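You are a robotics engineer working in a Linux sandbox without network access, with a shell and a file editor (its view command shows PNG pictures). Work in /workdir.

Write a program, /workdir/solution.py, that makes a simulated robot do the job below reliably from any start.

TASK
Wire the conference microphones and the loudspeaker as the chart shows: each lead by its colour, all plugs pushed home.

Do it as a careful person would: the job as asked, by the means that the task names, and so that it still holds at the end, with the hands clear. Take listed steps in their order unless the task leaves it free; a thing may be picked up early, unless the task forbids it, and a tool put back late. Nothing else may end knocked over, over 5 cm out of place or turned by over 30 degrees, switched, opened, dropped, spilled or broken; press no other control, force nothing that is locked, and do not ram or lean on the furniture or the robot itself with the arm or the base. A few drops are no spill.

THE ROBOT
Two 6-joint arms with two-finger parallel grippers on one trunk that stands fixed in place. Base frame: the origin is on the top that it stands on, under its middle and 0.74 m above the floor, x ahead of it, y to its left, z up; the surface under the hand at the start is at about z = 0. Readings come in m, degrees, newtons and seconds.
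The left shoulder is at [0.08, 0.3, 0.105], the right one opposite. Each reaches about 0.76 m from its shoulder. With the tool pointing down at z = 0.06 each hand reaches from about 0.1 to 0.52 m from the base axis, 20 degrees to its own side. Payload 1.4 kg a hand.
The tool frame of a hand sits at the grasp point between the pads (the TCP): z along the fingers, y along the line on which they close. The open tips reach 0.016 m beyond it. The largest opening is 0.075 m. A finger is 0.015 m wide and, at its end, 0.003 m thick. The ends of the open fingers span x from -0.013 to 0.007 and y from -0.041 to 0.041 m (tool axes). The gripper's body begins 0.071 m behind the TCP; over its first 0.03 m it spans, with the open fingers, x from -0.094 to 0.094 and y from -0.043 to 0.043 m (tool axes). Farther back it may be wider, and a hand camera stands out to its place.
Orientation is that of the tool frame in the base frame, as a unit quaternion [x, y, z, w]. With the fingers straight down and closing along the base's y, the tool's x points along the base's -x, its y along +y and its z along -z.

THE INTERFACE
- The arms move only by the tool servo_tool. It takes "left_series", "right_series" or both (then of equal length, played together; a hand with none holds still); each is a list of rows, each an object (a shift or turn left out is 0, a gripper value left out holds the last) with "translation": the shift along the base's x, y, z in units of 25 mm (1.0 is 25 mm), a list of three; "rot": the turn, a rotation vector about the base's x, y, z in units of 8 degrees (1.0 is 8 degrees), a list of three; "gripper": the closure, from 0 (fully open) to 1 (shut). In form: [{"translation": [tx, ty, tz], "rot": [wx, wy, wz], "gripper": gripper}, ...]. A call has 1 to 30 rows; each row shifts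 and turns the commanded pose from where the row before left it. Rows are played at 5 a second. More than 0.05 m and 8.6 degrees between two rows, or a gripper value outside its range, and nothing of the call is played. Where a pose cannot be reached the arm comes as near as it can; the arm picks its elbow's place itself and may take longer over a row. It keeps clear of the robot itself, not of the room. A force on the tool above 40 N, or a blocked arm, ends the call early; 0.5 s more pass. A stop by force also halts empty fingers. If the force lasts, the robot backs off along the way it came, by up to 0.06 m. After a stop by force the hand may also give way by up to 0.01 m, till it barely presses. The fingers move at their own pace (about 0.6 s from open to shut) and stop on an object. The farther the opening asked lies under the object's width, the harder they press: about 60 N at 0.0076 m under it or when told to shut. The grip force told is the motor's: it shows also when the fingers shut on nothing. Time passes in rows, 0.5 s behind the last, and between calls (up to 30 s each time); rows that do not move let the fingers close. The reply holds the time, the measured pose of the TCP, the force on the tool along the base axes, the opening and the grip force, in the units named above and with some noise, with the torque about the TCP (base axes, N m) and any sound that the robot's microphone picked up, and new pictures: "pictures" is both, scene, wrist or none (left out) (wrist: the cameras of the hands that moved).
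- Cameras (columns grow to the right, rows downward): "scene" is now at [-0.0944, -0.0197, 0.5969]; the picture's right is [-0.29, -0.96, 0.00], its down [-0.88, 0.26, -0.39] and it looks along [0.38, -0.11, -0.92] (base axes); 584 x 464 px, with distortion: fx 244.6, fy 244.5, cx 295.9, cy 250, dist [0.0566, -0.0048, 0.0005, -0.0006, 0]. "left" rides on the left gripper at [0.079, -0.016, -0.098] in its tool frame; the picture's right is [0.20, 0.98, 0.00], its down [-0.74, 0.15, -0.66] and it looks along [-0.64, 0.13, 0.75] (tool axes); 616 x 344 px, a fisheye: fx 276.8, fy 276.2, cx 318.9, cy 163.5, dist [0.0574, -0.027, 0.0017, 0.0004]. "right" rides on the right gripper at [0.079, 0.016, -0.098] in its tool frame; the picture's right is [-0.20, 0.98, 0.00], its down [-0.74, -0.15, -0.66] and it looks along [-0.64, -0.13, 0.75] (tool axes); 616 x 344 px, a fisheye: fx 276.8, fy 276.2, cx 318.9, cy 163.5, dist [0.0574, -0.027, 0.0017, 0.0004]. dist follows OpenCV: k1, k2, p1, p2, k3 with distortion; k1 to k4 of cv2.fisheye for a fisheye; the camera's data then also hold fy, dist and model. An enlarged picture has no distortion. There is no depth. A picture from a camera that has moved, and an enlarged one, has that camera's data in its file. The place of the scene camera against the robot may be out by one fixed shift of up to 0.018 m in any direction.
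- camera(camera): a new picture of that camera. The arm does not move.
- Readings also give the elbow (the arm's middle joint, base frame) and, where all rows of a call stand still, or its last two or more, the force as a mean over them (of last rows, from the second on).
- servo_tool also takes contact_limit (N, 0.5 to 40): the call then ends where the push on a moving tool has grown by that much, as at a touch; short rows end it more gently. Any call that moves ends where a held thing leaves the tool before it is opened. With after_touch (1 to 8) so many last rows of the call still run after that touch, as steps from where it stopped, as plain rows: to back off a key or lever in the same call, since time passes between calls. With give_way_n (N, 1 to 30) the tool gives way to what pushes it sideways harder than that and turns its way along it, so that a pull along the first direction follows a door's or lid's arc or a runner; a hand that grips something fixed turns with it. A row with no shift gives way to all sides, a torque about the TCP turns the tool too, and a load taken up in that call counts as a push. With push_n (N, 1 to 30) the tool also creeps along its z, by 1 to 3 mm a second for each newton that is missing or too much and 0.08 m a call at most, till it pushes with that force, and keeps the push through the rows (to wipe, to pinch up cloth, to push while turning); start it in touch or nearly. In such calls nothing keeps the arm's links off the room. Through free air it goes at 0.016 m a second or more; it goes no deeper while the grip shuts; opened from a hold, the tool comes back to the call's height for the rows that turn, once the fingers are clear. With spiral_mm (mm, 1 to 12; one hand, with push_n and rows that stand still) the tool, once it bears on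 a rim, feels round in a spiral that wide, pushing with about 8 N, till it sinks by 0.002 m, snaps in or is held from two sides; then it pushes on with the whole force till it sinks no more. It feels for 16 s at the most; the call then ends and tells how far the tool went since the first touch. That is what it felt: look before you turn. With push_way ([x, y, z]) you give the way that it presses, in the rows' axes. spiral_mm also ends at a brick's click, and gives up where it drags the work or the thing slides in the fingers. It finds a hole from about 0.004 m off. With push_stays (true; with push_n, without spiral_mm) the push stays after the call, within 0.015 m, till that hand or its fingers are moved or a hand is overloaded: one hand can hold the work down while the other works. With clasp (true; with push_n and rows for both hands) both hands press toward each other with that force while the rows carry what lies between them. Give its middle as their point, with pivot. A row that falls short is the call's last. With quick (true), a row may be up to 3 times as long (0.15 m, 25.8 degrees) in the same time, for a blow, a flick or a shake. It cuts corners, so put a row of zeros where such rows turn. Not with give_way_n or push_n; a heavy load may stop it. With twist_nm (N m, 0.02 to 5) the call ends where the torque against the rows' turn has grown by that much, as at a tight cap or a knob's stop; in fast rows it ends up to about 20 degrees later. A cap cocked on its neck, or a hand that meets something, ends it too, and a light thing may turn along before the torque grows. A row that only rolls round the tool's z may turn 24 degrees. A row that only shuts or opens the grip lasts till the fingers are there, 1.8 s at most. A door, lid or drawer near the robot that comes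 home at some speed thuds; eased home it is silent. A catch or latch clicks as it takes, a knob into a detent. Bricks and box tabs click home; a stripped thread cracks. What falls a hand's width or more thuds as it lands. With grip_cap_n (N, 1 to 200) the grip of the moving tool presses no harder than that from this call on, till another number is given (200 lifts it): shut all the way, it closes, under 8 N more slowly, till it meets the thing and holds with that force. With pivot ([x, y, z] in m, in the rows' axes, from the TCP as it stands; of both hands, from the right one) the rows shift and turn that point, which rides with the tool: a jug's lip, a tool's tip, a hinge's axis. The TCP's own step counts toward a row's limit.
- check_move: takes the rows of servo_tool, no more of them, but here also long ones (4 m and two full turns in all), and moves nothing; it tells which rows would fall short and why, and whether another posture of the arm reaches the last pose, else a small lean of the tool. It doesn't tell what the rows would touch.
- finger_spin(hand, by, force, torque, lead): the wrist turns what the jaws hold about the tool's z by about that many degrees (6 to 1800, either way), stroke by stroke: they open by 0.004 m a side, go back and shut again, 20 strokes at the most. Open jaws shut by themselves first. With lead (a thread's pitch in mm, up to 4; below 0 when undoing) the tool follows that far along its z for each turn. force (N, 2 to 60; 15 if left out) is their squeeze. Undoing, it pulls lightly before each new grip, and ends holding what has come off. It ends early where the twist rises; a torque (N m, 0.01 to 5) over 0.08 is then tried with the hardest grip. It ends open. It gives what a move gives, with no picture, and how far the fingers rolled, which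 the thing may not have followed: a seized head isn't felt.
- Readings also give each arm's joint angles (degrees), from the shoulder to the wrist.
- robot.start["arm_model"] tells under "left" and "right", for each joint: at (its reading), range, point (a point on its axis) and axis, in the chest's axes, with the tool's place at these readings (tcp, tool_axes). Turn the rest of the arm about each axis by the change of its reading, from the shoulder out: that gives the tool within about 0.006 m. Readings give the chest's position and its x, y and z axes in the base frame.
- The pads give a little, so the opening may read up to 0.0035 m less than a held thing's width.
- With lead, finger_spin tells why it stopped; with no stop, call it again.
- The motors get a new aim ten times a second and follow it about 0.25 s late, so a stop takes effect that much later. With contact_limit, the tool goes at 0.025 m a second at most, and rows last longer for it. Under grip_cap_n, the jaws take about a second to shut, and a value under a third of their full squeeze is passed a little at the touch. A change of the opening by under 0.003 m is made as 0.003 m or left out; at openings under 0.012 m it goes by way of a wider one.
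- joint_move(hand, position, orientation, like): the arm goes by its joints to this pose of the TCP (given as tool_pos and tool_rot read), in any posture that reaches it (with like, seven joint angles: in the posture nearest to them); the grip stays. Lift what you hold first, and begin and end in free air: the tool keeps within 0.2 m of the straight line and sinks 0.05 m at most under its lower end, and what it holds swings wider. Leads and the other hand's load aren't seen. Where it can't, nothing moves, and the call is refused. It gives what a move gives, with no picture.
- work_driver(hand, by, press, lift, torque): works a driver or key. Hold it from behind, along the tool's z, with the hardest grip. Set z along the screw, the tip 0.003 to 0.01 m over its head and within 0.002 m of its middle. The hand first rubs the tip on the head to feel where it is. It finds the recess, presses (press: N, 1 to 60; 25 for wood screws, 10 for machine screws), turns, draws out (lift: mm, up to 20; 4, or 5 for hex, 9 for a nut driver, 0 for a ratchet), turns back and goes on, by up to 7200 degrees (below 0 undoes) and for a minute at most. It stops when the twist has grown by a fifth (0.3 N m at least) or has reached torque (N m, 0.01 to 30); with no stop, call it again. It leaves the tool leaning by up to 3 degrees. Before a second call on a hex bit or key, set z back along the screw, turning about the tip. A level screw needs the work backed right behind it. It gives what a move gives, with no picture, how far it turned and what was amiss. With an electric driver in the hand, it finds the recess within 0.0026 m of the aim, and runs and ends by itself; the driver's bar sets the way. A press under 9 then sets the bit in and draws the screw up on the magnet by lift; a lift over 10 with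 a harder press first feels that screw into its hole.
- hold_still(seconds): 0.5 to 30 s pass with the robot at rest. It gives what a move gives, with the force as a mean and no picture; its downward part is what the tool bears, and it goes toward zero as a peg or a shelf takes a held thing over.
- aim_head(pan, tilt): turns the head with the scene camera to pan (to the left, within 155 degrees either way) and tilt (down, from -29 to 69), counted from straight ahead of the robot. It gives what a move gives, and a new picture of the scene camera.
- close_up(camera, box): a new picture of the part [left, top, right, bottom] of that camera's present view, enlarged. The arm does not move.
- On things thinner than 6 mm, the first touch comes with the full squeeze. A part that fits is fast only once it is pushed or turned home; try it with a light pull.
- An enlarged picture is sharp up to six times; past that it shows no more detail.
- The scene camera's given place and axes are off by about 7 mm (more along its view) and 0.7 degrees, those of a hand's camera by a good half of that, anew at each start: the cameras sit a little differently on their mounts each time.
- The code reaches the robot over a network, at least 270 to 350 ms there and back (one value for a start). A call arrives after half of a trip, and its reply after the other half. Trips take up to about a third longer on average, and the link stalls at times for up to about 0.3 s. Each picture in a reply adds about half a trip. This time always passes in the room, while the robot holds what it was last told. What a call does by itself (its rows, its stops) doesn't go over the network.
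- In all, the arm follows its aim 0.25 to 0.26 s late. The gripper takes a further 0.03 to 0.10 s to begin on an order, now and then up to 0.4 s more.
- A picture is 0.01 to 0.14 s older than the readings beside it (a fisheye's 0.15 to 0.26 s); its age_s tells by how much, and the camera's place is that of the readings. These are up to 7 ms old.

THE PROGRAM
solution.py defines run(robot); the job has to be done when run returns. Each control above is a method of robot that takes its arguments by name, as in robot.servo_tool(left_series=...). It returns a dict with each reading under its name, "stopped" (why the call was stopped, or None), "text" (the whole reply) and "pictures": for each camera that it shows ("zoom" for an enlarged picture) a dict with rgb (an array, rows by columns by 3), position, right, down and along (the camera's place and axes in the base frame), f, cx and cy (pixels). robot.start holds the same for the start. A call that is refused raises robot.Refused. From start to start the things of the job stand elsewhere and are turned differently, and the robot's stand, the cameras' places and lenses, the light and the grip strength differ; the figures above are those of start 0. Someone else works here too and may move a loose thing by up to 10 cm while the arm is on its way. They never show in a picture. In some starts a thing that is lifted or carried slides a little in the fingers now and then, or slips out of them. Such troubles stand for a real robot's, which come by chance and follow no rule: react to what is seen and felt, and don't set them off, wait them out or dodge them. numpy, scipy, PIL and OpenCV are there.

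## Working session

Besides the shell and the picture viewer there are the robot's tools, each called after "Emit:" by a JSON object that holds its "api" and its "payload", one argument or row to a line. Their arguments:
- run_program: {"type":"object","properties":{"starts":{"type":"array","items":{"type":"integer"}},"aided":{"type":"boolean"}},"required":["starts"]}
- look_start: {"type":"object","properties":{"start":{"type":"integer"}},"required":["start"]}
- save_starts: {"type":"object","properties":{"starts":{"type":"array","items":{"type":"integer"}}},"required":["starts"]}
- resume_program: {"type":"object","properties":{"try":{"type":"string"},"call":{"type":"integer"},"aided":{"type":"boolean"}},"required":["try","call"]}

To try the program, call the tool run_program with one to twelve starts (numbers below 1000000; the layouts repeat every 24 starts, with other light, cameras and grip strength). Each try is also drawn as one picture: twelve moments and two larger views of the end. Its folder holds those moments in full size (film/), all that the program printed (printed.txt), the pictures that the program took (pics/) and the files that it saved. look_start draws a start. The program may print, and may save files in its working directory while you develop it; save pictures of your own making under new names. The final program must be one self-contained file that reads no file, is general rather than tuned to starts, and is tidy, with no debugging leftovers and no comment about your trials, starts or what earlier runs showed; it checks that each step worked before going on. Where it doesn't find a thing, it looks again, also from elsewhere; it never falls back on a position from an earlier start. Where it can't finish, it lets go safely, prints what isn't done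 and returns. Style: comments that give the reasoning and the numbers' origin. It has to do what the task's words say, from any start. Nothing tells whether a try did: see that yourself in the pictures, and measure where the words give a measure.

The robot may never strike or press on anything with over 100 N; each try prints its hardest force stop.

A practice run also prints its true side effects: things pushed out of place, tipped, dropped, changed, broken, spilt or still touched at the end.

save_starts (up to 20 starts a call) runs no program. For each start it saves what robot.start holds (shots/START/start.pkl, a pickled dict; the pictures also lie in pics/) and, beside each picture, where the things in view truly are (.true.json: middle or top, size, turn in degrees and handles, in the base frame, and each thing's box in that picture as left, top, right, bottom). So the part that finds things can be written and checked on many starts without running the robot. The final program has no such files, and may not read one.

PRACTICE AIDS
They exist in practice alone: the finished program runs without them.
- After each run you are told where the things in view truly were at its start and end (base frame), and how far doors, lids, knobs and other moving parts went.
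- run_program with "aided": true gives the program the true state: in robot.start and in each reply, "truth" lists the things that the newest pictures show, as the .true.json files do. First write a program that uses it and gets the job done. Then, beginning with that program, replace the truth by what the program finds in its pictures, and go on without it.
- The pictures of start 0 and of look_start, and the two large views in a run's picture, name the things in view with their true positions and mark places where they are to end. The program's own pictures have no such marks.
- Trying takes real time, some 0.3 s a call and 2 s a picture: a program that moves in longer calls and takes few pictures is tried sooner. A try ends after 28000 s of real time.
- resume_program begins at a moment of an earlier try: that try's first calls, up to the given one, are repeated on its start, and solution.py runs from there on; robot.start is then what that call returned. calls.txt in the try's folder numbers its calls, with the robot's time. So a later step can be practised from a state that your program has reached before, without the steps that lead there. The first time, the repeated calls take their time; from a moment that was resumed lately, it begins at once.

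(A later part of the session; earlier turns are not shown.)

Emit:
{"api": "run_program", "payload": {
  "starts": [960,961,963,964,966,969,970,971,972,980,982,983]
}}

```text
start 960: the program ran to its end; ended at 1274 s after 503 calls; force stops 0; side effects: none; picture: runs/050_start960/film.png
truly, at the start (base frame, m): white lead middle [0.245, 0.212, 0.003]; white plug middle [0.341, 0.229, 0.008], turned -102.0 degrees; white plug middle [0.327, 0.158, 0.008], turned -102.0 degrees; red lead middle [0.225, 0.022, 0.003]; red plug middle [0.322, 0.015, 0.008], turned -116.0 degrees; red plug middle [0.29, -0.05, 0.008], turned -116.0 degrees; blue lead middle [0.231, -0.159, 0.003]; blue plug middle [0.317, -0.114, 0.008], turned -85.0 degrees; blue plug middle [0.324, -0.186, 0.008], turned -85.0 degrees; yellow lead middle [0.261, -0.361, 0.003]; yellow plug middle [0.335, -0.299, 0.008], turned -72.0 degrees; yellow plug middle [0.357, -0.368, 0.008], turned -72.0 degrees; loudspeaker middle [0.501, 0.245, 0.076], turned -90.0 degrees; guest microphone middle [0.462, -0.241, 0.115], turned -88.0 degrees; clerk microphone middle [0.482, -0.395, 0.115], turned -80.0 degrees; control unit middle [0.455, 0.08, 0.021], turned -93.0 degrees
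truly, at the end (base frame, m): white lead middle [0.456, 0.172, 0.079]; white plug middle [0.472, 0.245, 0.047], turned -137.0 degrees; white plug middle [0.428, 0.137, 0.047], turned 80.0 degrees; red lead middle [0.436, 0.003, 0.094]; red plug middle [0.434, -0.066, 0.055], turned 0.0 degrees; red plug middle [0.423, 0.025, 0.055], turned 178.0 degrees; blue lead middle [0.44, -0.141, 0.112]; blue plug middle [0.432, -0.208, 0.055], turned -178.0 degrees; blue plug middle [0.434, -0.134, 0.055], turned 0.0 degrees; yellow lead middle [0.468, -0.34, 0.126]; yellow plug middle [0.447, -0.367, 0.055], turned 10.0 degrees; yellow plug middle [0.434, -0.276, 0.055], turned 2.0 degrees; guest microphone middle [0.462, -0.241, 0.115], turned -88.0 degrees; loudspeaker middle [0.501, 0.245, 0.076], turned -90.0 degrees; clerk microphone middle [0.482, -0.395, 0.115], turned -80.0 degrees; chair microphone middle [0.463, -0.1, 0.115], turned -90.0 degrees

start 961: the program ran to its end; ended at 2060 s after 766 calls; force stops 0; side effects: none; picture: runs/050_start961/film.png
truly, at the start (base frame, m): white lead middle [0.189, 0.273, 0.003]; white plug middle [0.281, 0.306, 0.008], turned -92.0 degrees; white plug middle [0.278, 0.234, 0.008], turned -92.0 degrees; red lead middle [0.219, 0.085, 0.006]; red plug middle [0.307, 0.132, 0.008], turned -84.0 degrees; red plug middle [0.309, 0.061, 0.008], turned -82.0 degrees; blue lead middle [0.237, -0.045, 0.005]; blue plug middle [0.332, -0.021, 0.008], turned -95.0 degrees; blue plug middle [0.322, -0.091, 0.008], turned -97.0 degrees; yellow lead middle [0.256, -0.285, 0.003]; yellow plug middle [0.308, -0.204, 0.008], turned -55.0 degrees; yellow plug middle [0.349, -0.263, 0.008], turned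 -55.0 degrees; loudspeaker middle [0.472, 0.301, 0.076], turned -88.0 degrees; clerk microphone middle [0.459, -0.357, 0.115], turned -89.0 degrees; control unit middle [0.463, 0.13, 0.021], turned -90.0 degrees; guest microphone middle [0.463, -0.2, 0.115], turned -90.0 degrees
truly, at the end (base frame, m): white lead middle [0.458, 0.22, 0.089]; white plug middle [0.443, 0.3, 0.047], turned -150.0 degrees; white plug middle [0.434, 0.186, 0.047], turned 86.0 degrees; red lead middle [0.458, 0.011, 0.093]; red plug middle [0.434, 0.074, 0.055], turned 180.0 degrees; red plug middle [0.434, -0.016, 0.055], turned 180.0 degrees; blue lead middle [0.43, -0.118, 0.094]; blue plug middle [0.434, -0.084, 0.055], turned -180.0 degrees; blue plug middle [0.434, -0.166, 0.055], turned 180.0 degrees; yellow lead middle [0.439, -0.247, 0.103]; yellow plug middle [0.429, -0.324, 0.055], turned -179.0 degrees; yellow plug middle [0.434, -0.234, 0.055], turned 0.0 degrees; loudspeaker middle [0.472, 0.301, 0.076], turned -88.0 degrees; clerk microphone middle [0.459, -0.357, 0.115], turned -89.0 degrees; guest microphone middle [0.463, -0.2, 0.115], turned -90.0 degrees; control unit middle [0.463, 0.13, 0.021], turned -90.0 degrees
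Setback with the blue lead: the left hand cannot get the other blue plug
Setback with the blue lead: the right camera does not show the blue plug
Setback with the blue lead: the right hand no longer holds the blue plug
Setback with the blue lead: stopped in row 1 (left hand): the held thing left the tool; the commanded pose is now the measured one

start 963: the program ran to its end; ended at 1190 s after 462 calls; force stops 0; side effects: none; picture: runs/050_start963/film.png
truly, at the start (base frame, m): white lead middle [0.186, 0.178, 0.003]; white plug middle [0.275, 0.218, 0.008], turned -87.0 degrees; white plug middle [0.278, 0.146, 0.008], turned -87.0 degrees; red lead middle [0.236, 0.019, 0.003]; red plug middle [0.309, 0.082, 0.008], turned -71.0 degrees; red plug middle [0.332, 0.014, 0.008], turned -71.0 degrees; blue lead middle [0.218, -0.132, 0.003]; blue plug middle [0.308, -0.095, 0.008], turned -90.0 degrees; blue plug middle [0.308, -0.167, 0.008], turned -90.0 degrees; yellow lead middle [0.233, -0.309, 0.003]; yellow plug middle [0.327, -0.286, 0.008], turned -99.0 degrees; yellow plug middle [0.317, -0.358, 0.008], turned -98.0 degrees; loudspeaker middle [0.518, 0.249, 0.076], turned -79.0 degrees; guest microphone middle [0.463, -0.25, 0.115], turned -90.0 degrees; clerk microphone middle [0.46, -0.389, 0.115], turned -88.0 degrees; control unit middle [0.463, 0.08, 0.021], turned -90.0 degrees
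truly, at the end (base frame, m): white lead middle [0.472, 0.176, 0.086]; white plug middle [0.489, 0.243, 0.047], turned -121.0 degrees; white plug middle [0.434, 0.136, 0.047], turned 91.0 degrees; red lead middle [0.457, -0.002, 0.073]; red plug middle [0.434, 0.024, 0.055], turned -180.0 degrees; red plug middle [0.432, -0.065, 0.055], turned 1.0 degrees; blue lead middle [0.438, -0.146, 0.111]; blue plug middle [0.434, -0.216, 0.055], turned -180.0 degrees; blue plug middle [0.432, -0.133, 0.055], turned 0.0 degrees; yellow lead middle [0.456, -0.304, 0.105]; yellow plug middle [0.429, -0.356, 0.055], turned -178.0 degrees; yellow plug middle [0.434, -0.284, 0.055], turned 180.0 degrees; guest microphone middle [0.463, -0.25, 0.115], turned -90.0 degrees; loudspeaker middle [0.518, 0.249, 0.076], turned -79.0 degrees; clerk microphone middle [0.46, -0.389, 0.115], turned -88.0 degrees; chair microphone middle [0.461, -0.099, 0.115], turned -90.0 degrees

start 964: the program ran to its end; ended at 1349 s after 528 calls; force stops 0; side effects: none; picture: runs/050_start964/film.png
truly, at the start (base frame, m): white lead middle [0.216, 0.167, 0.003]; white plug middle [0.295, 0.221, 0.008], turned -77.0 degrees; white plug middle [0.315, 0.152, 0.008], turned -80.0 degrees; red lead middle [0.239, 0.018, 0.003]; red plug middle [0.328, 0.053, 0.008], turned -91.0 degrees; red plug middle [0.328, -0.018, 0.008], turned -90.0 degrees; blue lead middle [0.176, -0.095, 0.003]; blue plug middle [0.272, -0.082, 0.008], turned -104.0 degrees; blue plug middle [0.255, -0.152, 0.008], turned -104.0 degrees; yellow lead middle [0.176, -0.253, 0.003]; yellow plug middle [0.264, -0.212, 0.008], turned -87.0 degrees; yellow plug middle [0.267, -0.284, 0.008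], turned -87.0 degrees; loudspeaker middle [0.46, 0.307, 0.076], turned -87.0 degrees; clerk microphone middle [0.482, -0.346, 0.115], turned -101.0 degrees; guest microphone middle [0.46, -0.194, 0.115], turned -85.0 degrees; control unit middle [0.463, 0.13, 0.021], turned -90.0 degrees
truly, at the end (base frame, m): white lead middle [0.434, 0.229, 0.07]; white plug middle [0.434, 0.186, 0.047], turned 99.0 degrees; white plug middle [0.431, 0.305, 0.047], turned 50.0 degrees; red lead middle [0.441, 0.026, 0.066]; red plug middle [0.434, 0.074, 0.055], turned -180.0 degrees; red plug middle [0.43, -0.01, 0.058], turned -5.0 degrees; blue lead middle [0.435, -0.096, 0.098]; blue plug middle [0.422, -0.078, 0.055], turned -5.0 degrees; blue plug middle [0.428, -0.162, 0.055], turned 5.0 degrees; yellow lead middle [0.448, -0.246, 0.081]; yellow plug middle [0.433, -0.23, 0.055], turned -175.0 degrees; yellow plug middle [0.46, -0.307, 0.055], turned -11.0 degrees; loudspeaker middle [0.46, 0.307, 0.076], turned -87.0 degrees; clerk microphone middle [0.482, -0.346, 0.115], turned -101.0 degrees; guest microphone middle [0.46, -0.194, 0.115], turned -85.0 degrees; control unit middle [0.463, 0.13, 0.021], turned -90.0 degrees

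start 966: the program ran to its end; ended at 2332 s after 819 calls; force stops 0; side effects: none; picture: runs/050_start966/film.png
truly, at the start (base frame, m): white lead middle [0.229, 0.337, 0.003]; white plug middle [0.326, 0.338, 0.008], turned -111.0 degrees; white plug middle [0.301, 0.271, 0.008], turned -111.0 degrees; red lead middle [0.226, 0.149, 0.003]; red plug middle [0.319, 0.175, 0.008], turned -96.0 degrees; red plug middle [0.312, 0.104, 0.008], turned -96.0 degrees; blue lead middle [0.227, -0.051, 0.003]; blue plug middle [0.324, -0.051, 0.008], turned -112.0 degrees; blue plug middle [0.297, -0.118, 0.008], turned -112.0 degrees; yellow lead middle [0.178, -0.261, 0.003]; yellow plug middle [0.275, -0.26, 0.008], turned -111.0 degrees; yellow plug middle [0.249, -0.327, 0.008], turned -111.0 degrees; loudspeaker middle [0.468, 0.312, 0.076], turned -85.0 degrees; clerk microphone middle [0.451, -0.35, 0.115], turned -88.0 degrees; control unit middle [0.463, 0.13, 0.021], turned -90.0 degrees; guest microphone middle [0.459, -0.193, 0.115], turned -92.0 degrees
truly, at the end (base frame, m): white lead middle [0.437, 0.238, 0.083]; white plug middle [0.434, 0.186, 0.047], turned 87.0 degrees; white plug middle [0.439, 0.31, 0.047], turned 122.0 degrees; red lead middle [0.452, 0.003, 0.106]; red plug middle [0.434, 0.074, 0.055], turned 180.0 degrees; red plug middle [0.434, -0.016, 0.055], turned 0.0 degrees; blue lead middle [0.449, -0.092, 0.113]; blue plug middle [0.431, -0.158, 0.055], turned 179.0 degrees; blue plug middle [0.435, -0.084, 0.055], turned 0.0 degrees; yellow lead middle [0.439, -0.268, 0.084]; yellow plug middle [0.42, -0.316, 0.055], turned 1.0 degrees; yellow plug middle [0.429, -0.226, 0.055], turned -1.0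 degrees; clerk microphone middle [0.451, -0.349, 0.115], turned -88.0 degrees; loudspeaker middle [0.468, 0.312, 0.076], turned -85.0 degrees; guest microphone middle [0.459, -0.193, 0.115], turned -92.0 degrees; control unit middle [0.463, 0.13, 0.021], turned -90.0 degrees
Setback with the yellow lead: the left hand cannot get the other yellow plug
Setback with the yellow lead: the left hand cannot get the other yellow plug

start 969: the program ran to its end; ended at 1286 s after 506 calls; force stops 0; side effects: none; picture: runs/050_start969/film.png
truly, at the start (base frame, m): white lead middle [0.252, 0.3, 0.003]; white plug middle [0.337, 0.349, 0.008], turned -82.0 degrees; white plug middle [0.348, 0.278, 0.008], turned -82.0 degrees; red lead middle [0.221, 0.089, 0.003]; red plug middle [0.292, 0.154, 0.008], turned -69.0 degrees; red plug middle [0.318, 0.087, 0.008], turned -69.0 degrees; blue lead middle [0.204, -0.128, 0.003]; blue plug middle [0.293, -0.091, 0.008], turned -89.0 degrees; blue plug middle [0.294, -0.163, 0.008], turned -89.0 degrees; yellow lead middle [0.172, -0.301, 0.003]; yellow plug middle [0.264, -0.27, 0.008], turned -93.0 degrees; yellow plug middle [0.26, -0.342, 0.008], turned -93.0 degrees; loudspeaker middle [0.478, 0.304, 0.076], turned -84.0 degrees; clerk microphone middle [0.478, -0.359, 0.115], turned -97.0 degrees; guest microphone middle [0.463, -0.2, 0.115], turned -90.0 degrees; control unit middle [0.463, 0.13, 0.021], turned -90.0 degrees
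truly, at the end (base frame, m): white lead middle [0.451, 0.222, 0.104]; white plug middle [0.449, 0.301, 0.047], turned 67.0 degrees; white plug middle [0.434, 0.186, 0.047], turned 68.0 degrees; red lead middle [0.431, 0.052, 0.095]; red plug middle [0.419, -0.014, 0.055], turned 3.0 degrees; red plug middle [0.434, 0.074, 0.055], turned -180.0 degrees; blue lead middle [0.433, -0.094, 0.109]; blue plug middle [0.434, -0.166, 0.055], turned -180.0 degrees; blue plug middle [0.423, -0.081, 0.055], turned 3.0 degrees; yellow lead middle [0.453, -0.26, 0.093]; yellow plug middle [0.434, -0.234, 0.055], turned 0.0 degrees; yellow plug middle [0.453, -0.322, 0.056], turned -6.0 degrees; loudspeaker middle [0.478, 0.304, 0.076], turned -84.0 degrees; clerk microphone middle [0.478, -0.359, 0.115], turned -97.0 degrees; guest microphone middle [0.463, -0.2, 0.115], turned -90.0 degrees; control unit middle [0.463, 0.13, 0.021], turned -90.0 degrees

start 970: the program ran to its end; ended at 1201 s after 480 calls; force stops 0; side effects: none; picture: runs/050_start970/film.png
truly, at the start (base frame, m): white lead middle [0.209, 0.329, 0.003]; white plug middle [0.305, 0.314, 0.008], turned -120.0 degrees; white plug middle [0.269, 0.252, 0.008], turned -120.0 degrees; red lead middle [0.232, 0.16, 0.003]; red plug middle [0.327, 0.177, 0.008], turned -102.0 degrees; red plug middle [0.312, 0.106, 0.008], turned -102.0 degrees; blue lead middle [0.23, -0.073, 0.003]; blue plug middle [0.286, 0.005, 0.008], turned -57.0 degrees; blue plug middle [0.325, -0.055, 0.008], turned -57.0 degrees; yellow lead middle [0.25, -0.28, 0.003]; yellow plug middle [0.341, -0.247, 0.008], turned -92.0 degrees; yellow plug middle [0.338, -0.319, 0.008], turned -92.0 degrees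; loudspeaker middle [0.476, 0.356, 0.076], turned -88.0 degrees; guest microphone middle [0.463, -0.15, 0.115], turned -90.0 degrees; clerk microphone middle [0.472, -0.297, 0.115], turned -94.0 degrees; control unit middle [0.463, 0.18, 0.021], turned -90.0 degrees
truly, at the end (base frame, m): white lead middle [0.435, 0.26, 0.099]; white plug middle [0.434, 0.236, 0.047], turned 65.0 degrees; white plug middle [0.447, 0.354, 0.047], turned -104.0 degrees; red lead middle [0.443, 0.056, 0.105]; red plug middle [0.434, 0.124, 0.055], turned 180.0 degrees; red plug middle [0.434, 0.034, 0.055], turned -180.0 degrees; blue lead middle [0.434, -0.095, 0.088]; blue plug middle [0.434, -0.116, 0.055], turned 0.0 degrees; blue plug middle [0.434, -0.034, 0.055], turned -180.0 degrees; yellow lead middle [0.472, -0.24, 0.096]; yellow plug middle [0.434, -0.184, 0.055], turned 0.0 degrees; yellow plug middle [0.445, -0.261, 0.055], turned -4.0 degrees; loudspeaker middle [0.476, 0.356, 0.076], turned -88.0 degrees; clerk microphone middle [0.472, -0.297, 0.115], turned -94.0 degrees; control unit middle [0.463, 0.18, 0.021], turned -90.0 degrees; guest microphone middle [0.463, -0.15, 0.115], turned -90.0 degrees

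start 971: the program ran to its end; ended at 1447 s after 560 calls; force stops 1, the hardest at 40 N; side effects: none; picture: runs/050_start971/film.png
truly, at the start (base frame, m): white lead middle [0.212, 0.288, 0.003]; white plug middle [0.31, 0.291, 0.008], turned -110.0 degrees; white plug middle [0.286, 0.223, 0.008], turned -110.0 degrees; red lead middle [0.248, 0.089, 0.003]; red plug middle [0.325, 0.148, 0.008], turned -75.0 degrees; red plug middle [0.345, 0.078, 0.008], turned -75.0 degrees; blue lead middle [0.202, -0.152, 0.005]; blue plug middle [0.287, -0.108, 0.008], turned -85.0 degrees; blue plug middle [0.295, -0.179, 0.008], turned -85.0 degrees; yellow lead middle [0.209, -0.276, 0.003]; yellow plug middle [0.305, -0.288, 0.008], turned -117.0 degrees; yellow plug middle [0.273, -0.343, 0.008], turned -116.0 degrees; loudspeaker middle [0.471, 0.304, 0.076], turned -81.0 degrees; clerk microphone middle [0.479, -0.362, 0.115], turned -116.0 degrees; guest microphone middle [0.463, -0.2, 0.115], turned -90.0 degrees; control unit middle [0.456, 0.129, 0.021], turned -88.0 degrees
truly, at the end (base frame, m): white lead middle [0.438, 0.214, 0.081]; white plug middle [0.425, 0.184, 0.047], turned 71.0 degrees; white plug middle [0.443, 0.3, 0.047], turned -16.0 degrees; red lead middle [0.428, 0.046, 0.096]; red plug middle [0.417, -0.022, 0.055], turned 0.0 degrees; red plug middle [0.429, 0.072, 0.055], turned -178.0 degrees; blue lead middle [0.435, -0.151, 0.099]; blue plug middle [0.434, -0.166, 0.055], turned 0.0 degrees; blue plug middle [0.418, -0.09, 0.055], turned -179.0 degrees; yellow lead middle [0.459, -0.258, 0.105]; yellow plug middle [0.467, -0.319, 0.055], turned 154.0 degrees; yellow plug middle [0.434, -0.234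, 0.055], turned 0.0 degrees; loudspeaker middle [0.471, 0.304, 0.076], turned -81.0 degrees; guest microphone middle [0.463, -0.2, 0.115], turned -90.0 degrees; clerk microphone middle [0.479, -0.362, 0.115], turned -116.0 degrees; control unit middle [0.456, 0.129, 0.021], turned -88.0 degrees
Setback with the yellow lead: the left hand cannot get the other yellow plug

start 972: the program ran to its end; ended at 1256 s after 482 calls; force stops 0; side effects: none; picture: runs/050_start972/film.png
truly, at the start (base frame, m): white lead middle [0.249, 0.293, 0.003]; white plug middle [0.331, 0.346, 0.008], turned -78.0 degrees; white plug middle [0.345, 0.276, 0.008], turned -78.0 degrees; red lead middle [0.223, 0.098, 0.003]; red plug middle [0.311, 0.138, 0.008], turned -88.0 degrees; red plug middle [0.314, 0.066, 0.008], turned -88.0 degrees; blue lead middle [0.135, -0.065, 0.003]; blue plug middle [0.229, -0.04, 0.008], turned -97.0 degrees; blue plug middle [0.22, -0.112, 0.008], turned -97.0 degrees; yellow lead middle [0.232, -0.321, 0.003]; yellow plug middle [0.323, -0.289, 0.008], turned -93.0 degrees; yellow plug middle [0.32, -0.361, 0.008], turned -93.0 degrees; loudspeaker middle [0.464, 0.308, 0.076], turned -87.0 degrees; clerk microphone middle [0.482, -0.361, 0.115], turned -105.0 degrees; guest microphone middle [0.463, -0.2, 0.115], turned -90.0 degrees; control unit middle [0.463, 0.13, 0.021], turned -90.0 degrees
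truly, at the end (base frame, m): white lead middle [0.473, 0.237, 0.111]; white plug middle [0.435, 0.306, 0.047], turned 168.0 degrees; white plug middle [0.434, 0.186, 0.047], turned 77.0 degrees; red lead middle [0.47, 0.045, 0.104]; red plug middle [0.434, 0.074, 0.055], turned 180.0 degrees; red plug middle [0.432, -0.008, 0.055], turned -5.0 degrees; blue lead middle [0.441, -0.12, 0.08]; blue plug middle [0.425, -0.076, 0.055], turned 174.0 degrees; blue plug middle [0.434, -0.166, 0.055], turned 179.0 degrees; yellow lead middle [0.476, -0.248, 0.107]; yellow plug middle [0.433, -0.234, 0.055], turned 180.0 degrees; yellow plug middle [0.463, -0.321, 0.055], turned 164.0 degrees; loudspeaker middle [0.464, 0.308, 0.076], turned -87.0 degrees; guest microphone middle [0.463, -0.2, 0.115], turned -90.0 degrees; clerk microphone middle [0.482, -0.361, 0.115], turned -105.0 degrees; control unit middle [0.463, 0.13, 0.021], turned -90.0 degrees

start 980: the program ran to its end; ended at 4599 s after 1402 calls; force stops 0; side effects: none; picture: runs/050_start980/film.png
truly, at the start (base frame, m): white lead middle [0.465, 0.451, 0.003]; white plug middle [0.546, 0.396, 0.008], turned -145.0 degrees; white plug middle [0.487, 0.356, 0.008], turned -145.0 degrees; red lead middle [0.387, 0.332, 0.003]; red plug middle [0.477, 0.298, 0.008], turned -132.0 degrees; red plug middle [0.429, 0.245, 0.008], turned -132.0 degrees; blue lead middle [0.243, 0.266, 0.003]; blue plug middle [0.31, 0.196, 0.008], turned -158.0 degrees; blue plug middle [0.243, 0.169, 0.008], turned -158.0 degrees; yellow lead middle [0.192, 0.103, 0.003]; yellow plug middle [0.281, 0.06, 0.008], turned -139.0 degrees; yellow plug middle [0.227, 0.013, 0.008], turned -139.0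 degrees; clerk microphone middle [0.272, -0.184, 0.115], turned -134.0 degrees; control unit middle [0.561, 0.189, 0.021], turned -135.0 degrees; chair microphone middle [0.433, 0.062, 0.115], turned -135.0 degrees; guest microphone middle [0.327, -0.045, 0.115], turned -135.0 degrees
truly, at the end (base frame, m): white lead middle [0.371, 0.277, 0.009]; white plug middle [0.309, 0.282, 0.008], turned 4.0 degrees; white plug middle [0.408, 0.318, 0.008], turned 101.0 degrees; red lead middle [0.508, 0.129, 0.109]; red plug middle [0.501, 0.17, 0.055], turned 134.0 degrees; red plug middle [0.438, 0.106, 0.055], turned -46.0 degrees; blue lead middle [0.353, 0.012, 0.092]; blue plug middle [0.331, 0.0, 0.055], turned -45.0 degrees; blue plug middle [0.389, 0.059, 0.055], turned -45.0 degrees; yellow lead middle [0.284, -0.089, 0.101]; yellow plug middle [0.283, -0.048, 0.055], turned -45.0 degrees; yellow plug middle [0.275, -0.139, 0.055], turned -45.0 degrees; clerk microphone middle [0.272, -0.184, 0.115], turned -134.0 degrees; guest microphone middle [0.327, -0.045, 0.115], turned -135.0 degrees; chair microphone middle [0.434, 0.062, 0.115], turned -136.0 degrees; control unit middle [0.561, 0.189, 0.021], turned -135.0 degrees
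Setback with the yellow lead: there is no place to lay the lead out with this grip
Setback with the white lead: the left camera does not show CONTROL
Setback with the white lead: the right camera does not show the white plug
Setback with the white lead: the right hand cannot get the other white plug
Setback with the white lead: the right hand cannot get the other white plug
Setback with the white lead: the right hand cannot get the other white plug
Setback with the white lead: the right hand cannot get the other white plug
Setback with the white lead: the right hand cannot get the other white plug
Setback with the white lead: the right hand cannot get the other white plug
Not done: the white lead is not home in CONTROL SPEAKER
Not done: the white lead is not home in SPEAKER IN

start 982: the program ran to its end; ended at 1652 s after 583 calls; force stops 0; side effects: none; picture: runs/050_start982/film.png
truly, at the start (base frame, m): white lead middle [0.222, 0.251, 0.004]; white plug middle [0.318, 0.262, 0.008], turned -105.0 degrees; white plug middle [0.301, 0.188, 0.007], turned -109.0 degrees; red lead middle [0.247, 0.133, 0.003]; red plug middle [0.343, 0.146, 0.008], turned -104.0 degrees; red plug middle [0.326, 0.076, 0.008], turned -104.0 degrees; blue lead middle [0.189, -0.105, 0.003]; blue plug middle [0.283, -0.086, 0.008], turned -100.0 degrees; blue plug middle [0.271, -0.157, 0.008], turned -100.0 degrees; yellow lead middle [0.233, -0.386, 0.003]; yellow plug middle [0.324, -0.354, 0.008], turned -93.0 degrees; yellow plug middle [0.321, -0.426, 0.008], turned -93.0 degrees; loudspeaker middle [0.462, 0.244, 0.076], turned -88.0 degrees; guest microphone middle [0.454, -0.252, 0.115], turned -87.0 degrees; clerk microphone middle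 [0.463, -0.41, 0.115], turned -90.0 degrees; control unit middle [0.46, 0.082, 0.021], turned -91.0 degrees
truly, at the end (base frame, m): white lead middle [0.462, 0.175, 0.107]; white plug middle [0.434, 0.243, 0.047], turned 134.0 degrees; white plug middle [0.432, 0.139, 0.047], turned 68.0 degrees; red lead middle [0.439, -0.036, 0.101]; red plug middle [0.434, -0.066, 0.055], turned -1.0 degrees; red plug middle [0.429, 0.027, 0.055], turned 0.0 degrees; blue lead middle [0.444, -0.145, 0.11]; blue plug middle [0.423, -0.22, 0.055], turned -177.0 degrees; blue plug middle [0.434, -0.134, 0.055], turned 0.0 degrees; yellow lead middle [0.434, -0.328, 0.092]; yellow plug middle [0.434, -0.376, 0.055], turned 0.0 degrees; yellow plug middle [0.427, -0.287, 0.055], turned -177.0 degrees; loudspeaker middle [0.462, 0.244, 0.076], turned -88.0 degrees; guest microphone middle [0.454, -0.252, 0.115], turned -87.0 degrees; clerk microphone middle [0.463, -0.41, 0.115], turned -90.0 degrees; chair microphone middle [0.463, -0.1, 0.115], turned -90.0 degrees
Setback with the yellow lead: the left hand cannot get the other yellow plug

start 983: the program ran to its end; ended at 2054 s after 770 calls; force stops 1, the hardest at 40 N; side effects: none; picture: runs/050_start983/film.png
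truly, at the start (base frame, m): white lead middle [0.479, 0.446, 0.003]; white plug middle [0.537, 0.366, 0.008], turned -165.0 degrees; white plug middle [0.467, 0.348, 0.008], turned -165.0 degrees; red lead middle [0.331, 0.301, 0.003]; red plug middle [0.422, 0.269, 0.008], turned -131.0 degrees; red plug middle [0.375, 0.215, 0.008], turned -131.0 degrees; blue lead middle [0.2, 0.129, 0.003]; blue plug middle [0.291, 0.096, 0.008], turned -131.0 degrees; blue plug middle [0.243, 0.042, 0.008], turned -131.0 degrees; yellow lead middle [0.086, 0.016, 0.003]; yellow plug middle [0.183, 0.014, 0.008], turned -113.0 degrees; yellow plug middle [0.154, -0.052, 0.008], turned -113.0 degrees; clerk microphone middle [0.232, -0.159, 0.115], turned -144.0 degrees; control unit middle [0.561, 0.189, 0.021], turned -135.0 degrees; guest microphone middle [0.325, -0.041, 0.115], turned -131.0 degrees; chair microphone middle [0.433, 0.062, 0.115], turned -135.0 degrees
truly, at the end (base frame, m): white lead middle [0.622, 0.289, 0.063]; white plug middle [0.673, 0.321, 0.047], turned 3.0 degrees; white plug middle [0.58, 0.249, 0.047], turned 85.0 degrees; red lead middle [0.495, 0.147, 0.117]; red plug middle [0.437, 0.106, 0.055], turned -45.0 degrees; red plug middle [0.501, 0.17, 0.055], turned 135.0 degrees; blue lead middle [0.342, 0.016, 0.095]; blue plug middle [0.326, 0.004, 0.055], turned -42.0 degrees; blue plug middle [0.389, 0.058, 0.055], turned -45.0 degrees; yellow lead middle [0.252, -0.111, 0.102]; yellow plug middle [0.242, -0.115, 0.055], turned 126.0 degrees; yellow plug middle [0.28, -0.046, 0.055], turned -42.0 degrees; clerk microphone middle [0.232, -0.159, 0.115], turned -144.0 degrees; guest microphone middle [0.325, -0.04, 0.115], turned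 -132.0 degrees; chair microphone middle [0.433, 0.062, 0.115], turned -135.0 degrees; control unit middle [0.561, 0.189, 0.021], turned -135.0 degrees
Setback with the white lead: the left camera does not show CONTROL
Setback with the white lead: the left camera does not show the white plug
Setback with the white lead: the left camera does not show CONTROL
```

```bash
cd /workdir; nproc; for s in 960 961 963 964 966 969 970 971 972 980 982 983; do echo "$s snaps $(grep -ciE 'snap|click' runs/050_start$s/calls.txt) pops $(grep -ci 'pop' runs/050_start$s/calls.txt)"; done; ls runs/050_start964 | head; grep -niE 'snap|click|pop|heard' runs/050_start964/calls.txt | cut -c1-260; head -3 runs/050_start964/calls.txt | cut -c1-400; ls runs/050_start964/pics | tail -12
```

```text
2
960 snaps 0 pops 0
961 snaps 0 pops 0
963 snaps 0 pops 0
964 snaps 0 pops 0
966 snaps 0 pops 0
969 snaps 0 pops 0
970 snaps 0 pops 0
971 snaps 0 pops 0
972 snaps 0 pops 0
980 snaps 0 pops 0
982 snaps 0 pops 0
983 snaps 0 pops 0
calls.txt
film
film.png
pics
printed.txt
solution.py
1 3.7 s servo_tool
2 7.8 s servo_tool
3 9.7 s servo_tool
575_zoom.json
575_zoom.png
583_zoom.json
583_zoom.png
584_zoom.json
584_zoom.png
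585_zoom.json
585_zoom.png
586_zoom.json
586_zoom.png
587_zoom.json
587_zoom.png
```

View /workdir/runs/050_start964/film.png

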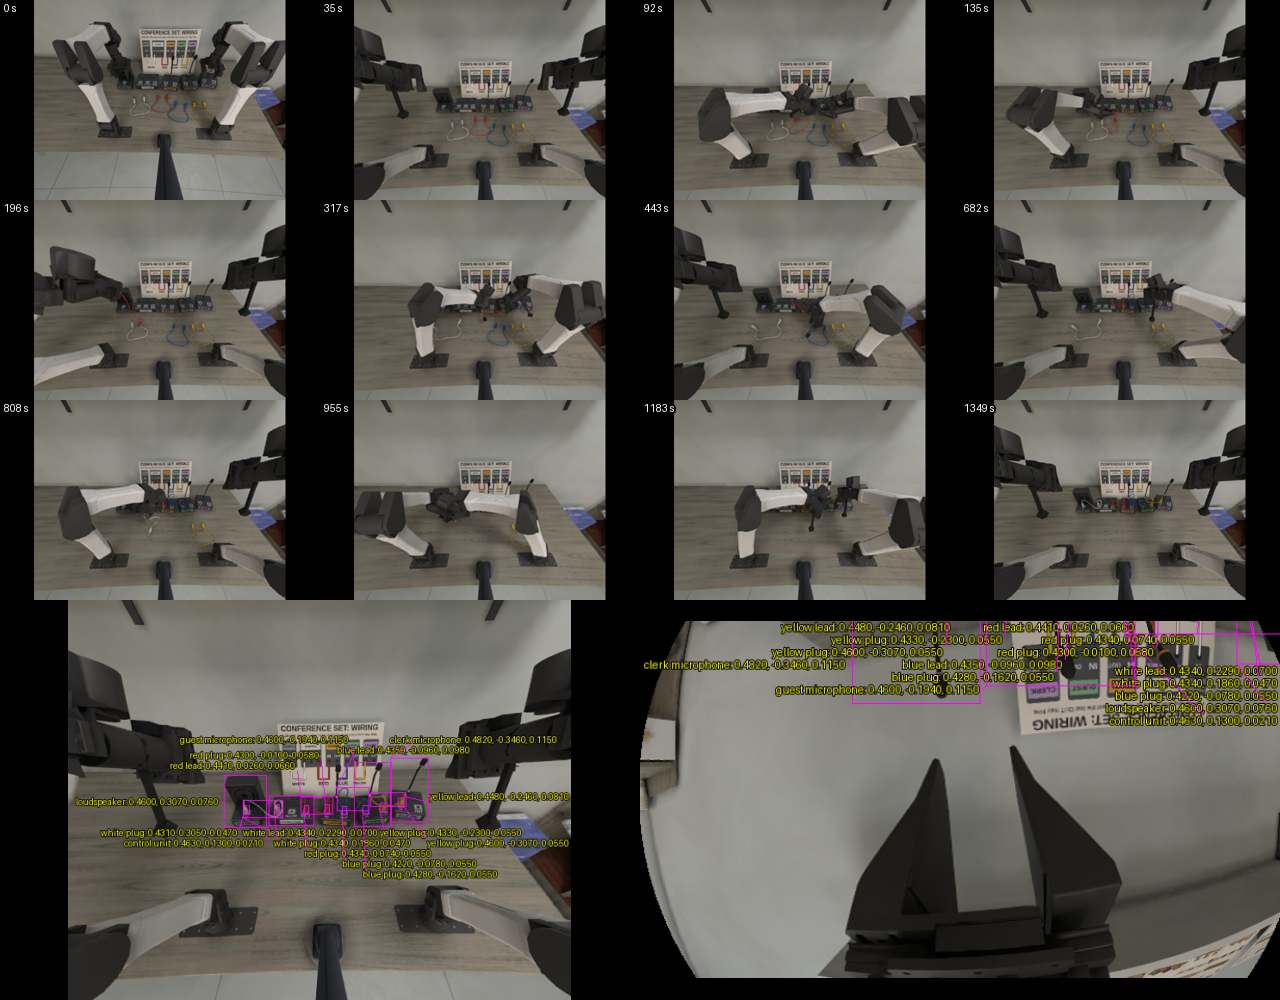

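View /workdir/runs/050_start980/film.png

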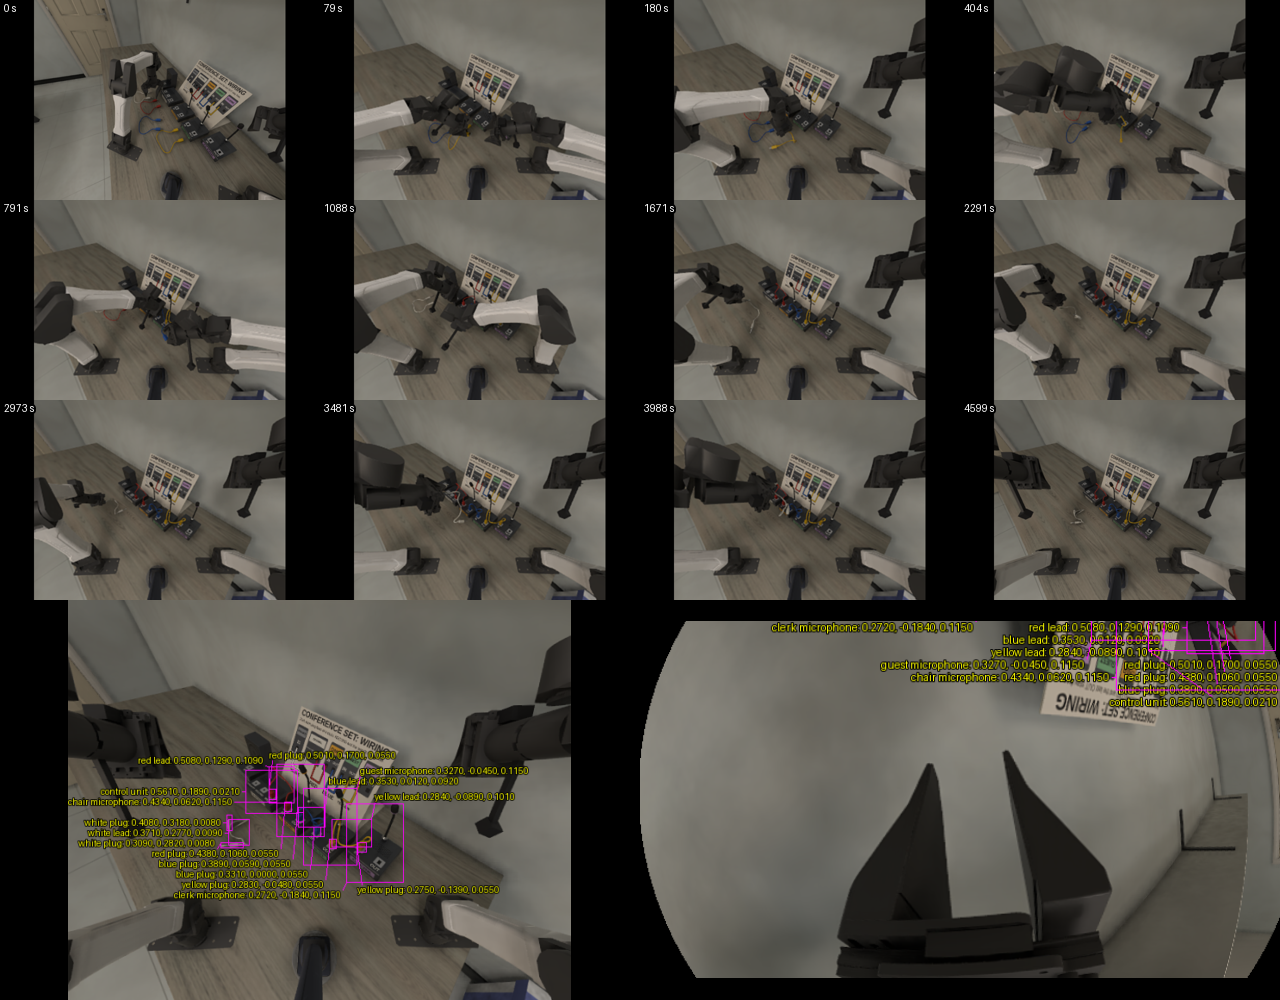

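```bash
cd /workdir && awk '$2>235 && $2<445' runs/050_start964/calls.txt | awk '{printf "%s:%s:%s ", $1,$2,substr($4,1,2)} END{print ""}'; sed -n '100,104p' runs/050_start964/calls.txt; ls runs/050_start964/pics/*.png | sed 's/.*\///;s/.png//' | tr '\n' ' '; echo; cat runs/050_start964/pics/587_zoom.json; echo; sed -n 1,100p src/30_view.py; sed -n 40,84p src/80_sight.py
```

```text
93:236.0:se 94:241.5:se 95:244.3:ho 96:251.3:se 97:254.4:se 98:254.8:cl 99:260.1:se 100:260.5:cl 101:265.5:se 102:265.8:cl 103:267.8:se 104:268.1:cl 105:270.4:se 106:270.8:cl 107:272.9:se 108:275.4:se 109:282.2:se 110:282.6:cl 111:289.7:se 112:292.4:se 113:292.7:cl 114:295.4:se 115:295.9:cl 116:299.5:se 117:299.8:cl 118:306.8:se 119:307.1:cl 120:310.9:se 121:312.9:se 122:314.9:se 123:317.0:se 124:319.1:se 125:321.1:se 126:323.1:se 127:325.1:se 128:327.1:se 129:329.2:se 130:331.7:se 131:332.9:se 132:334.4:se 133:337.9:se 134:340.3:se 135:344.4:se 136:349.8:se 137:354.9:se 138:355.2:cl 139:358.1:se 140:358.4:cl 141:360.4:se 142:360.7:cl 143:363.1:se 144:363.4:cl 145:365.1:se 146:366.6:se 147:369.2:se 148:373.1:se 149:377.2:se 150:377.6:cl 151:385.1:se 152:387.7:se 153:388.1:cl 154:390.8:se 155:391.1:cl 156:393.7:se 157:394.0:cl 158:397.5:se 159:397.9:cl 160:404.8:se 161:405.2:cl 162:409.0:se 163:411.0:se 164:412.7:se 165:414.1:se 166:417.5:se 167:419.9:se 168:423.4:se 169:425.1:se 170:425.5:cl 171:426.2:cl 172:427.1:cl 173:428.1:cl 174:428.9:cl 175:429.6:cl 176:435.8:se 177:436.1:cl 178:440.2:se 179:440.5:cl 180:442.9:se 181:443.2:cl 182:444.9:se 
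100 260.5 s close_up
101 265.5 s servo_tool
102 265.8 s close_up
103 267.8 s servo_tool
104 268.1 s close_up
000_left 000_right 000_scene 005_zoom 007_zoom 010_zoom 015_zoom 017_zoom 019_zoom 023_scene 024_zoom 025_zoom 026_zoom 028_zoom 029_zoom 031_zoom 032_zoom 033_zoom 034_zoom 035_zoom 038_zoom 040_zoom 043_zoom 045_zoom 053_zoom 055_zoom 058_zoom 060_zoom 064_zoom 067_zoom 077_zoom 079_zoom 082_zoom 084_zoom 091_zoom 104_zoom 105_zoom 114_zoom 115_zoom 127_zoom 129_zoom 131_zoom 134_zoom 136_zoom 141_zoom 144_zoom 146_zoom 149_zoom 151_zoom 173_zoom 175_zoom 177_zoom 179_zoom 186_zoom 189_zoom 191_zoom 193_zoom 196_zoom 198_zoom 208_zoom 209_zoom 210_zoom 211_zoom 212_zoom 213_zoom 215_zoom 217_zoom 220_zoom 225_zoom 227_zoom 229_zoom 232_zoom 239_zoom 241_zoom 244_zoom 247_zoom 249_zoom 254_zoom 264_zoom 266_zoom 268_zoom 270_zoom 274_zoom 278_zoom 280_zoom 282_zoom 284_zoom 295_zoom 297_zoom 299_zoom 301_zoom 303_zoom 310_zoom 313_zoom 315_zoom 317_zoom 328_zoom 329_zoom 330_zoom 331_zoom 332_zoom 333_zoom 335_zoom 337_zoom 339_zoom 342_zoom 347_zoom 349_zoom 351_zoom 359_zoom 361_zoom 363_zoom 365_zoom 367_zoom 372_zoom 381_zoom 384_zoom 386_zoom 388_zoom 390_zoom 394_zoom 397_zoom 399_zoom 401_zoom 404_zoom 414_zoom 416_zoom 418_zoom 420_zoom 423_zoom 430_zoom 433_zoom 435_zoom 437_zoom 439_zoom 448_zoom 449_zoom 450_zoom 451_zoom 452_zoom 453_zoom 455_zoom 457_zoom 459_zoom 464_zoom 466_zoom 469_zoom 476_zoom 478_zoom 480_zoom 482_zoom 484_zoom 489_zoom 498_zoom 500_zoom 502_zoom 504_zoom 506_zoom 508_zoom 512_zoom 516_zoom 518_zoom 520_zoom 530_zoom 532_zoom 534_zoom 536_zoom 543_zoom 545_zoom 547_zoom 549_zoom 551_zoom 557_zoom 559_zoom 561_zoom 567_zoom 571_zoom 573_zoom 575_zoom 583_zoom 584_zoom 585_zoom 586_zoom 587_zoom 
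{"position": [-0.0662, 0.0001, 0.6211], "right": [0.0016, -1.0, 0.0], "down": [-0.7662, -0.0012, -0.6427], "along": [0.6427, 0.001, -0.7662], "f": 832.8, "cx": -70.5, "cy": 271.8, "age_s": 0.115}
# ------------------------------------------------------------------------------------------------
# Pictures
# ------------------------------------------------------------------------------------------------

class View:
    """A picture with its camera's pose (x right, y down, z ahead), corrected by `fix`."""

    def __init__(self, picture, fix=np.eye(4)):
        self.rgb = np.asarray(picture["rgb"], np.float32)
        self.focus = picture["f"]
        self.centre = np.array([picture["cx"], picture["cy"]])
        self.size = np.array(self.rgb.shape[1::-1])
        self.bulge = np.ravel(picture.get("dist", (0, 0)))[:2]
        pose = shift(*picture["position"])
        pose[:3, :3] = np.column_stack([picture[axis] for axis in ("right", "down", "along")])
        self.pose = fix @ pose
        self.eye = self.pose[:3, 3]
        self.from_base = inverse(self.pose)

    def pixels(self, points):
        local = place(self.from_base, points)
        flat = local[..., :2] / np.maximum(local[..., 2:], 0.01)
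        square = np.minimum((flat ** 2).sum(-1, keepdims=True), 4)
        return self.centre + self.focus * flat * np.polyval([*self.bulge[::-1], 1], square)

    def rays(self, pixels):
        flat = (np.asarray(pixels) - self.centre) / self.focus
        rays = np.concatenate([flat, np.ones_like(flat[..., :1])], -1) @ self.pose[:3, :3].T
        return rays / length(rays)[..., None]

    def at_height(self, pixels, height):
        rays = self.rays(pixels)
        return self.eye + rays * (height - self.eye[Z]) / np.minimum(rays[..., 2:], -0.01)

    def scale(self, point):
        """Pixels to the metre at a point."""
        return self.focus / max(place(self.from_base, point)[Z], 0.01)

    def shows(self, pixels, border=2):
        return ((pixels >= border) & (pixels < self.size - border)).all(-1)


def sample(image, pixels):
    """An image's values at any array of pixel positions."""
    table = np.asarray(pixels, np.float32).reshape(len(pixels), -1, 2)
    values = cv2.remap(image, table, None, cv2.INTER_LINEAR, borderMode=cv2.BORDER_REPLICATE)
    return values.reshape(pixels.shape[:-1] + image.shape[2:])


def head_view(rig, point, radius, fix=np.eye(4)):
    """An enlarged picture of the head camera that shows `radius` metres round a point."""
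    wide = View(rig.cameras["scene"], fix)
    half = np.clip(radius * wide.scale(point), 20, 0.45 * wide.size[Y])
    middle = np.clip(wide.pixels(point), half, wide.size - half)
    box = np.r_[middle - half, middle + half].tolist()
    return View(rig.call("close_up", camera="scene", box=box)["pictures"]["zoom"], fix)


def hand_view(rig, hand, spread, rise=0.0):
    """An enlarged picture of a hand's camera, reaching `spread` radians to each side.

    The fingertips are about in its middle; `rise` shifts it toward where they point.
    """
    wide = View(rig.cameras[hand])
    half = min(spread * wide.focus, wide.size[Y] / 2 - 2)
    middle = np.clip(wide.centre - [0, rise * wide.focus], half, wide.size - half)
    box = np.r_[middle - half, middle + half].tolist()
    picture = rig.call("close_up", camera=hand, box=box)["pictures"]["zoom"]
    return View(picture, rig.tool(hand) @ rig.mount[hand] @ inverse(View(picture).pose))


FINGERTIP = np.array([[4.5, 1.7, 16.0]]) * MM  # the point of a finger that its camera sees foremost


def fingertip_pixels(view, backdrop):
    """The two fingertips, as what has come dark into the view since `backdrop`; right one first."""
    ratio = cv2.GaussianBlur((view.rgb.sum(2) + 9) / (backdrop.rgb.sum(2) + 9), (0, 0), 1.0)
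    ratio /= np.median(ratio[:len(ratio) // 4])  # no finger comes here: it shows the exposure
    labels, _ = ndimage.label(ndimage.binary_opening(ratio < 0.75, iterations=2))
    sizes = np.bincount(labels.ravel())[1:]
    tips = []
    for label in np.argsort(-sizes)[:2] + 1:
        rows, columns = np.nonzero(labels == label)
        width = np.sum(rows == rows.min() + 30)  # some 2.5 mm down, a tip is 2 to 3 mm wide
        if len(rows) > 5000 and rows.min() > 0 and 12 < width < 60:
            tips.append((columns[rows < rows.min() + 8].mean(), rows.min()))
    return np.array(sorted(tips, reverse=True)) if len(tips) == 2 else None


def fit_mount(sightings):
    """The hand camera's error that explains where the fingertips were seen at some openings."""
    def misfit(vector):
        unfix = inverse(from_vector(vector))
        pixels = [view.pixels(place(tool @ unfix, np.vstack(fingers(FINGERTIP, opening)))) - tips
                  for view, tool, opening, tips in sightings]
        # The robot's description puts the error at some 4 mm and 0.4 degrees.
        return np.r_[np.ravel(pixels), vector[:3] / (4 * MM), vector[3:] / (0.4 * DEG)]

    result = least_squares(misfit, np.zeros(6), x_scale=MM)
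    return from_vector(result.x) if np.abs(result.fun).max() < 5 else None
        if len(fits) < len(units):
            raise Setback(f"not in sight: {', '.join(set(units) - set(fits))}")
        height = np.median([fit.pose[Z, 3] for fit in fits.values()])
        for name, fit in fits.items():
            units[name].pose = at_level(view, fit.pose, height)
        self.bench.correct(UP * (UNIT_HEIGHT - height))
        self.bench.mark_row()

    def read_chart(self):
        row = self.bench.row
        units = sorted(self.bench.units.values(), key=lambda unit: -unit.pose[:3, 3] @ row[:3, Y])
        guess = row @ CHART_FOOT @ shift(z=0.2)
        return Chart(units).read(self.view(guess[:3, 3], TILE), guess)

    def follow(self, unit):
        """Find a unit again, as it may have been moved.  Gives the view, if that shows it."""
        bench, middle = self.bench, unit.pose[:3, 3]
        view = self.view(middle, TILE)
        fit = locate(view, unit, unit.pose @ turn(Z, np.array([0, -6, 6]) * DEG),
                     (30, 30, 5, 0.01, 0.01, 8), 0.02, bench.plug_bodies(unit))
        if fit.support < 0.65:
            sightings = sight_units(view, middle, TILE, bench.units.values())
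            fit = clearly_better(fit, best_sightings(sightings).get(unit.name, fit))
        if fit.support < 0.5:  # something hides it; the hand's camera will have to find it
            return None
        unit.pose = at_level(view, fit.pose, UNIT_HEIGHT)
        return view

    def review(self, unit):
        """Strike off the plugs that have left a unit, and note how proud the others stand."""
        bench, view = self.bench, self.follow(unit)
        for key, colour in list(bench.plugged.items()):
            if view and key[0] == unit.name:
                seated = bench.socket(key) @ SEATED
                fit = reduce(clearly_better, (
                    fit_outline(view, Plug(colour), shift(z=rise * MM) @ seated,
                                (0.3, 1, 5, 1, 1, 1), 4 * MM, axes=unit.pose)
                    for rise in (0, 6, 12)))
                bench.rises[key] = (fit.pose - seated)[Z, 3]
                if fit.support < 0.45:  # an empty socket gives up to 0.4, a plug over 0.6
                    del bench.plugged[key]

    def loose_plugs(self, plug, near, count, further=7):
        """The poses of up to `count` plugs that lie `near` a point, or in some `further` views."""
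        fits = []
```

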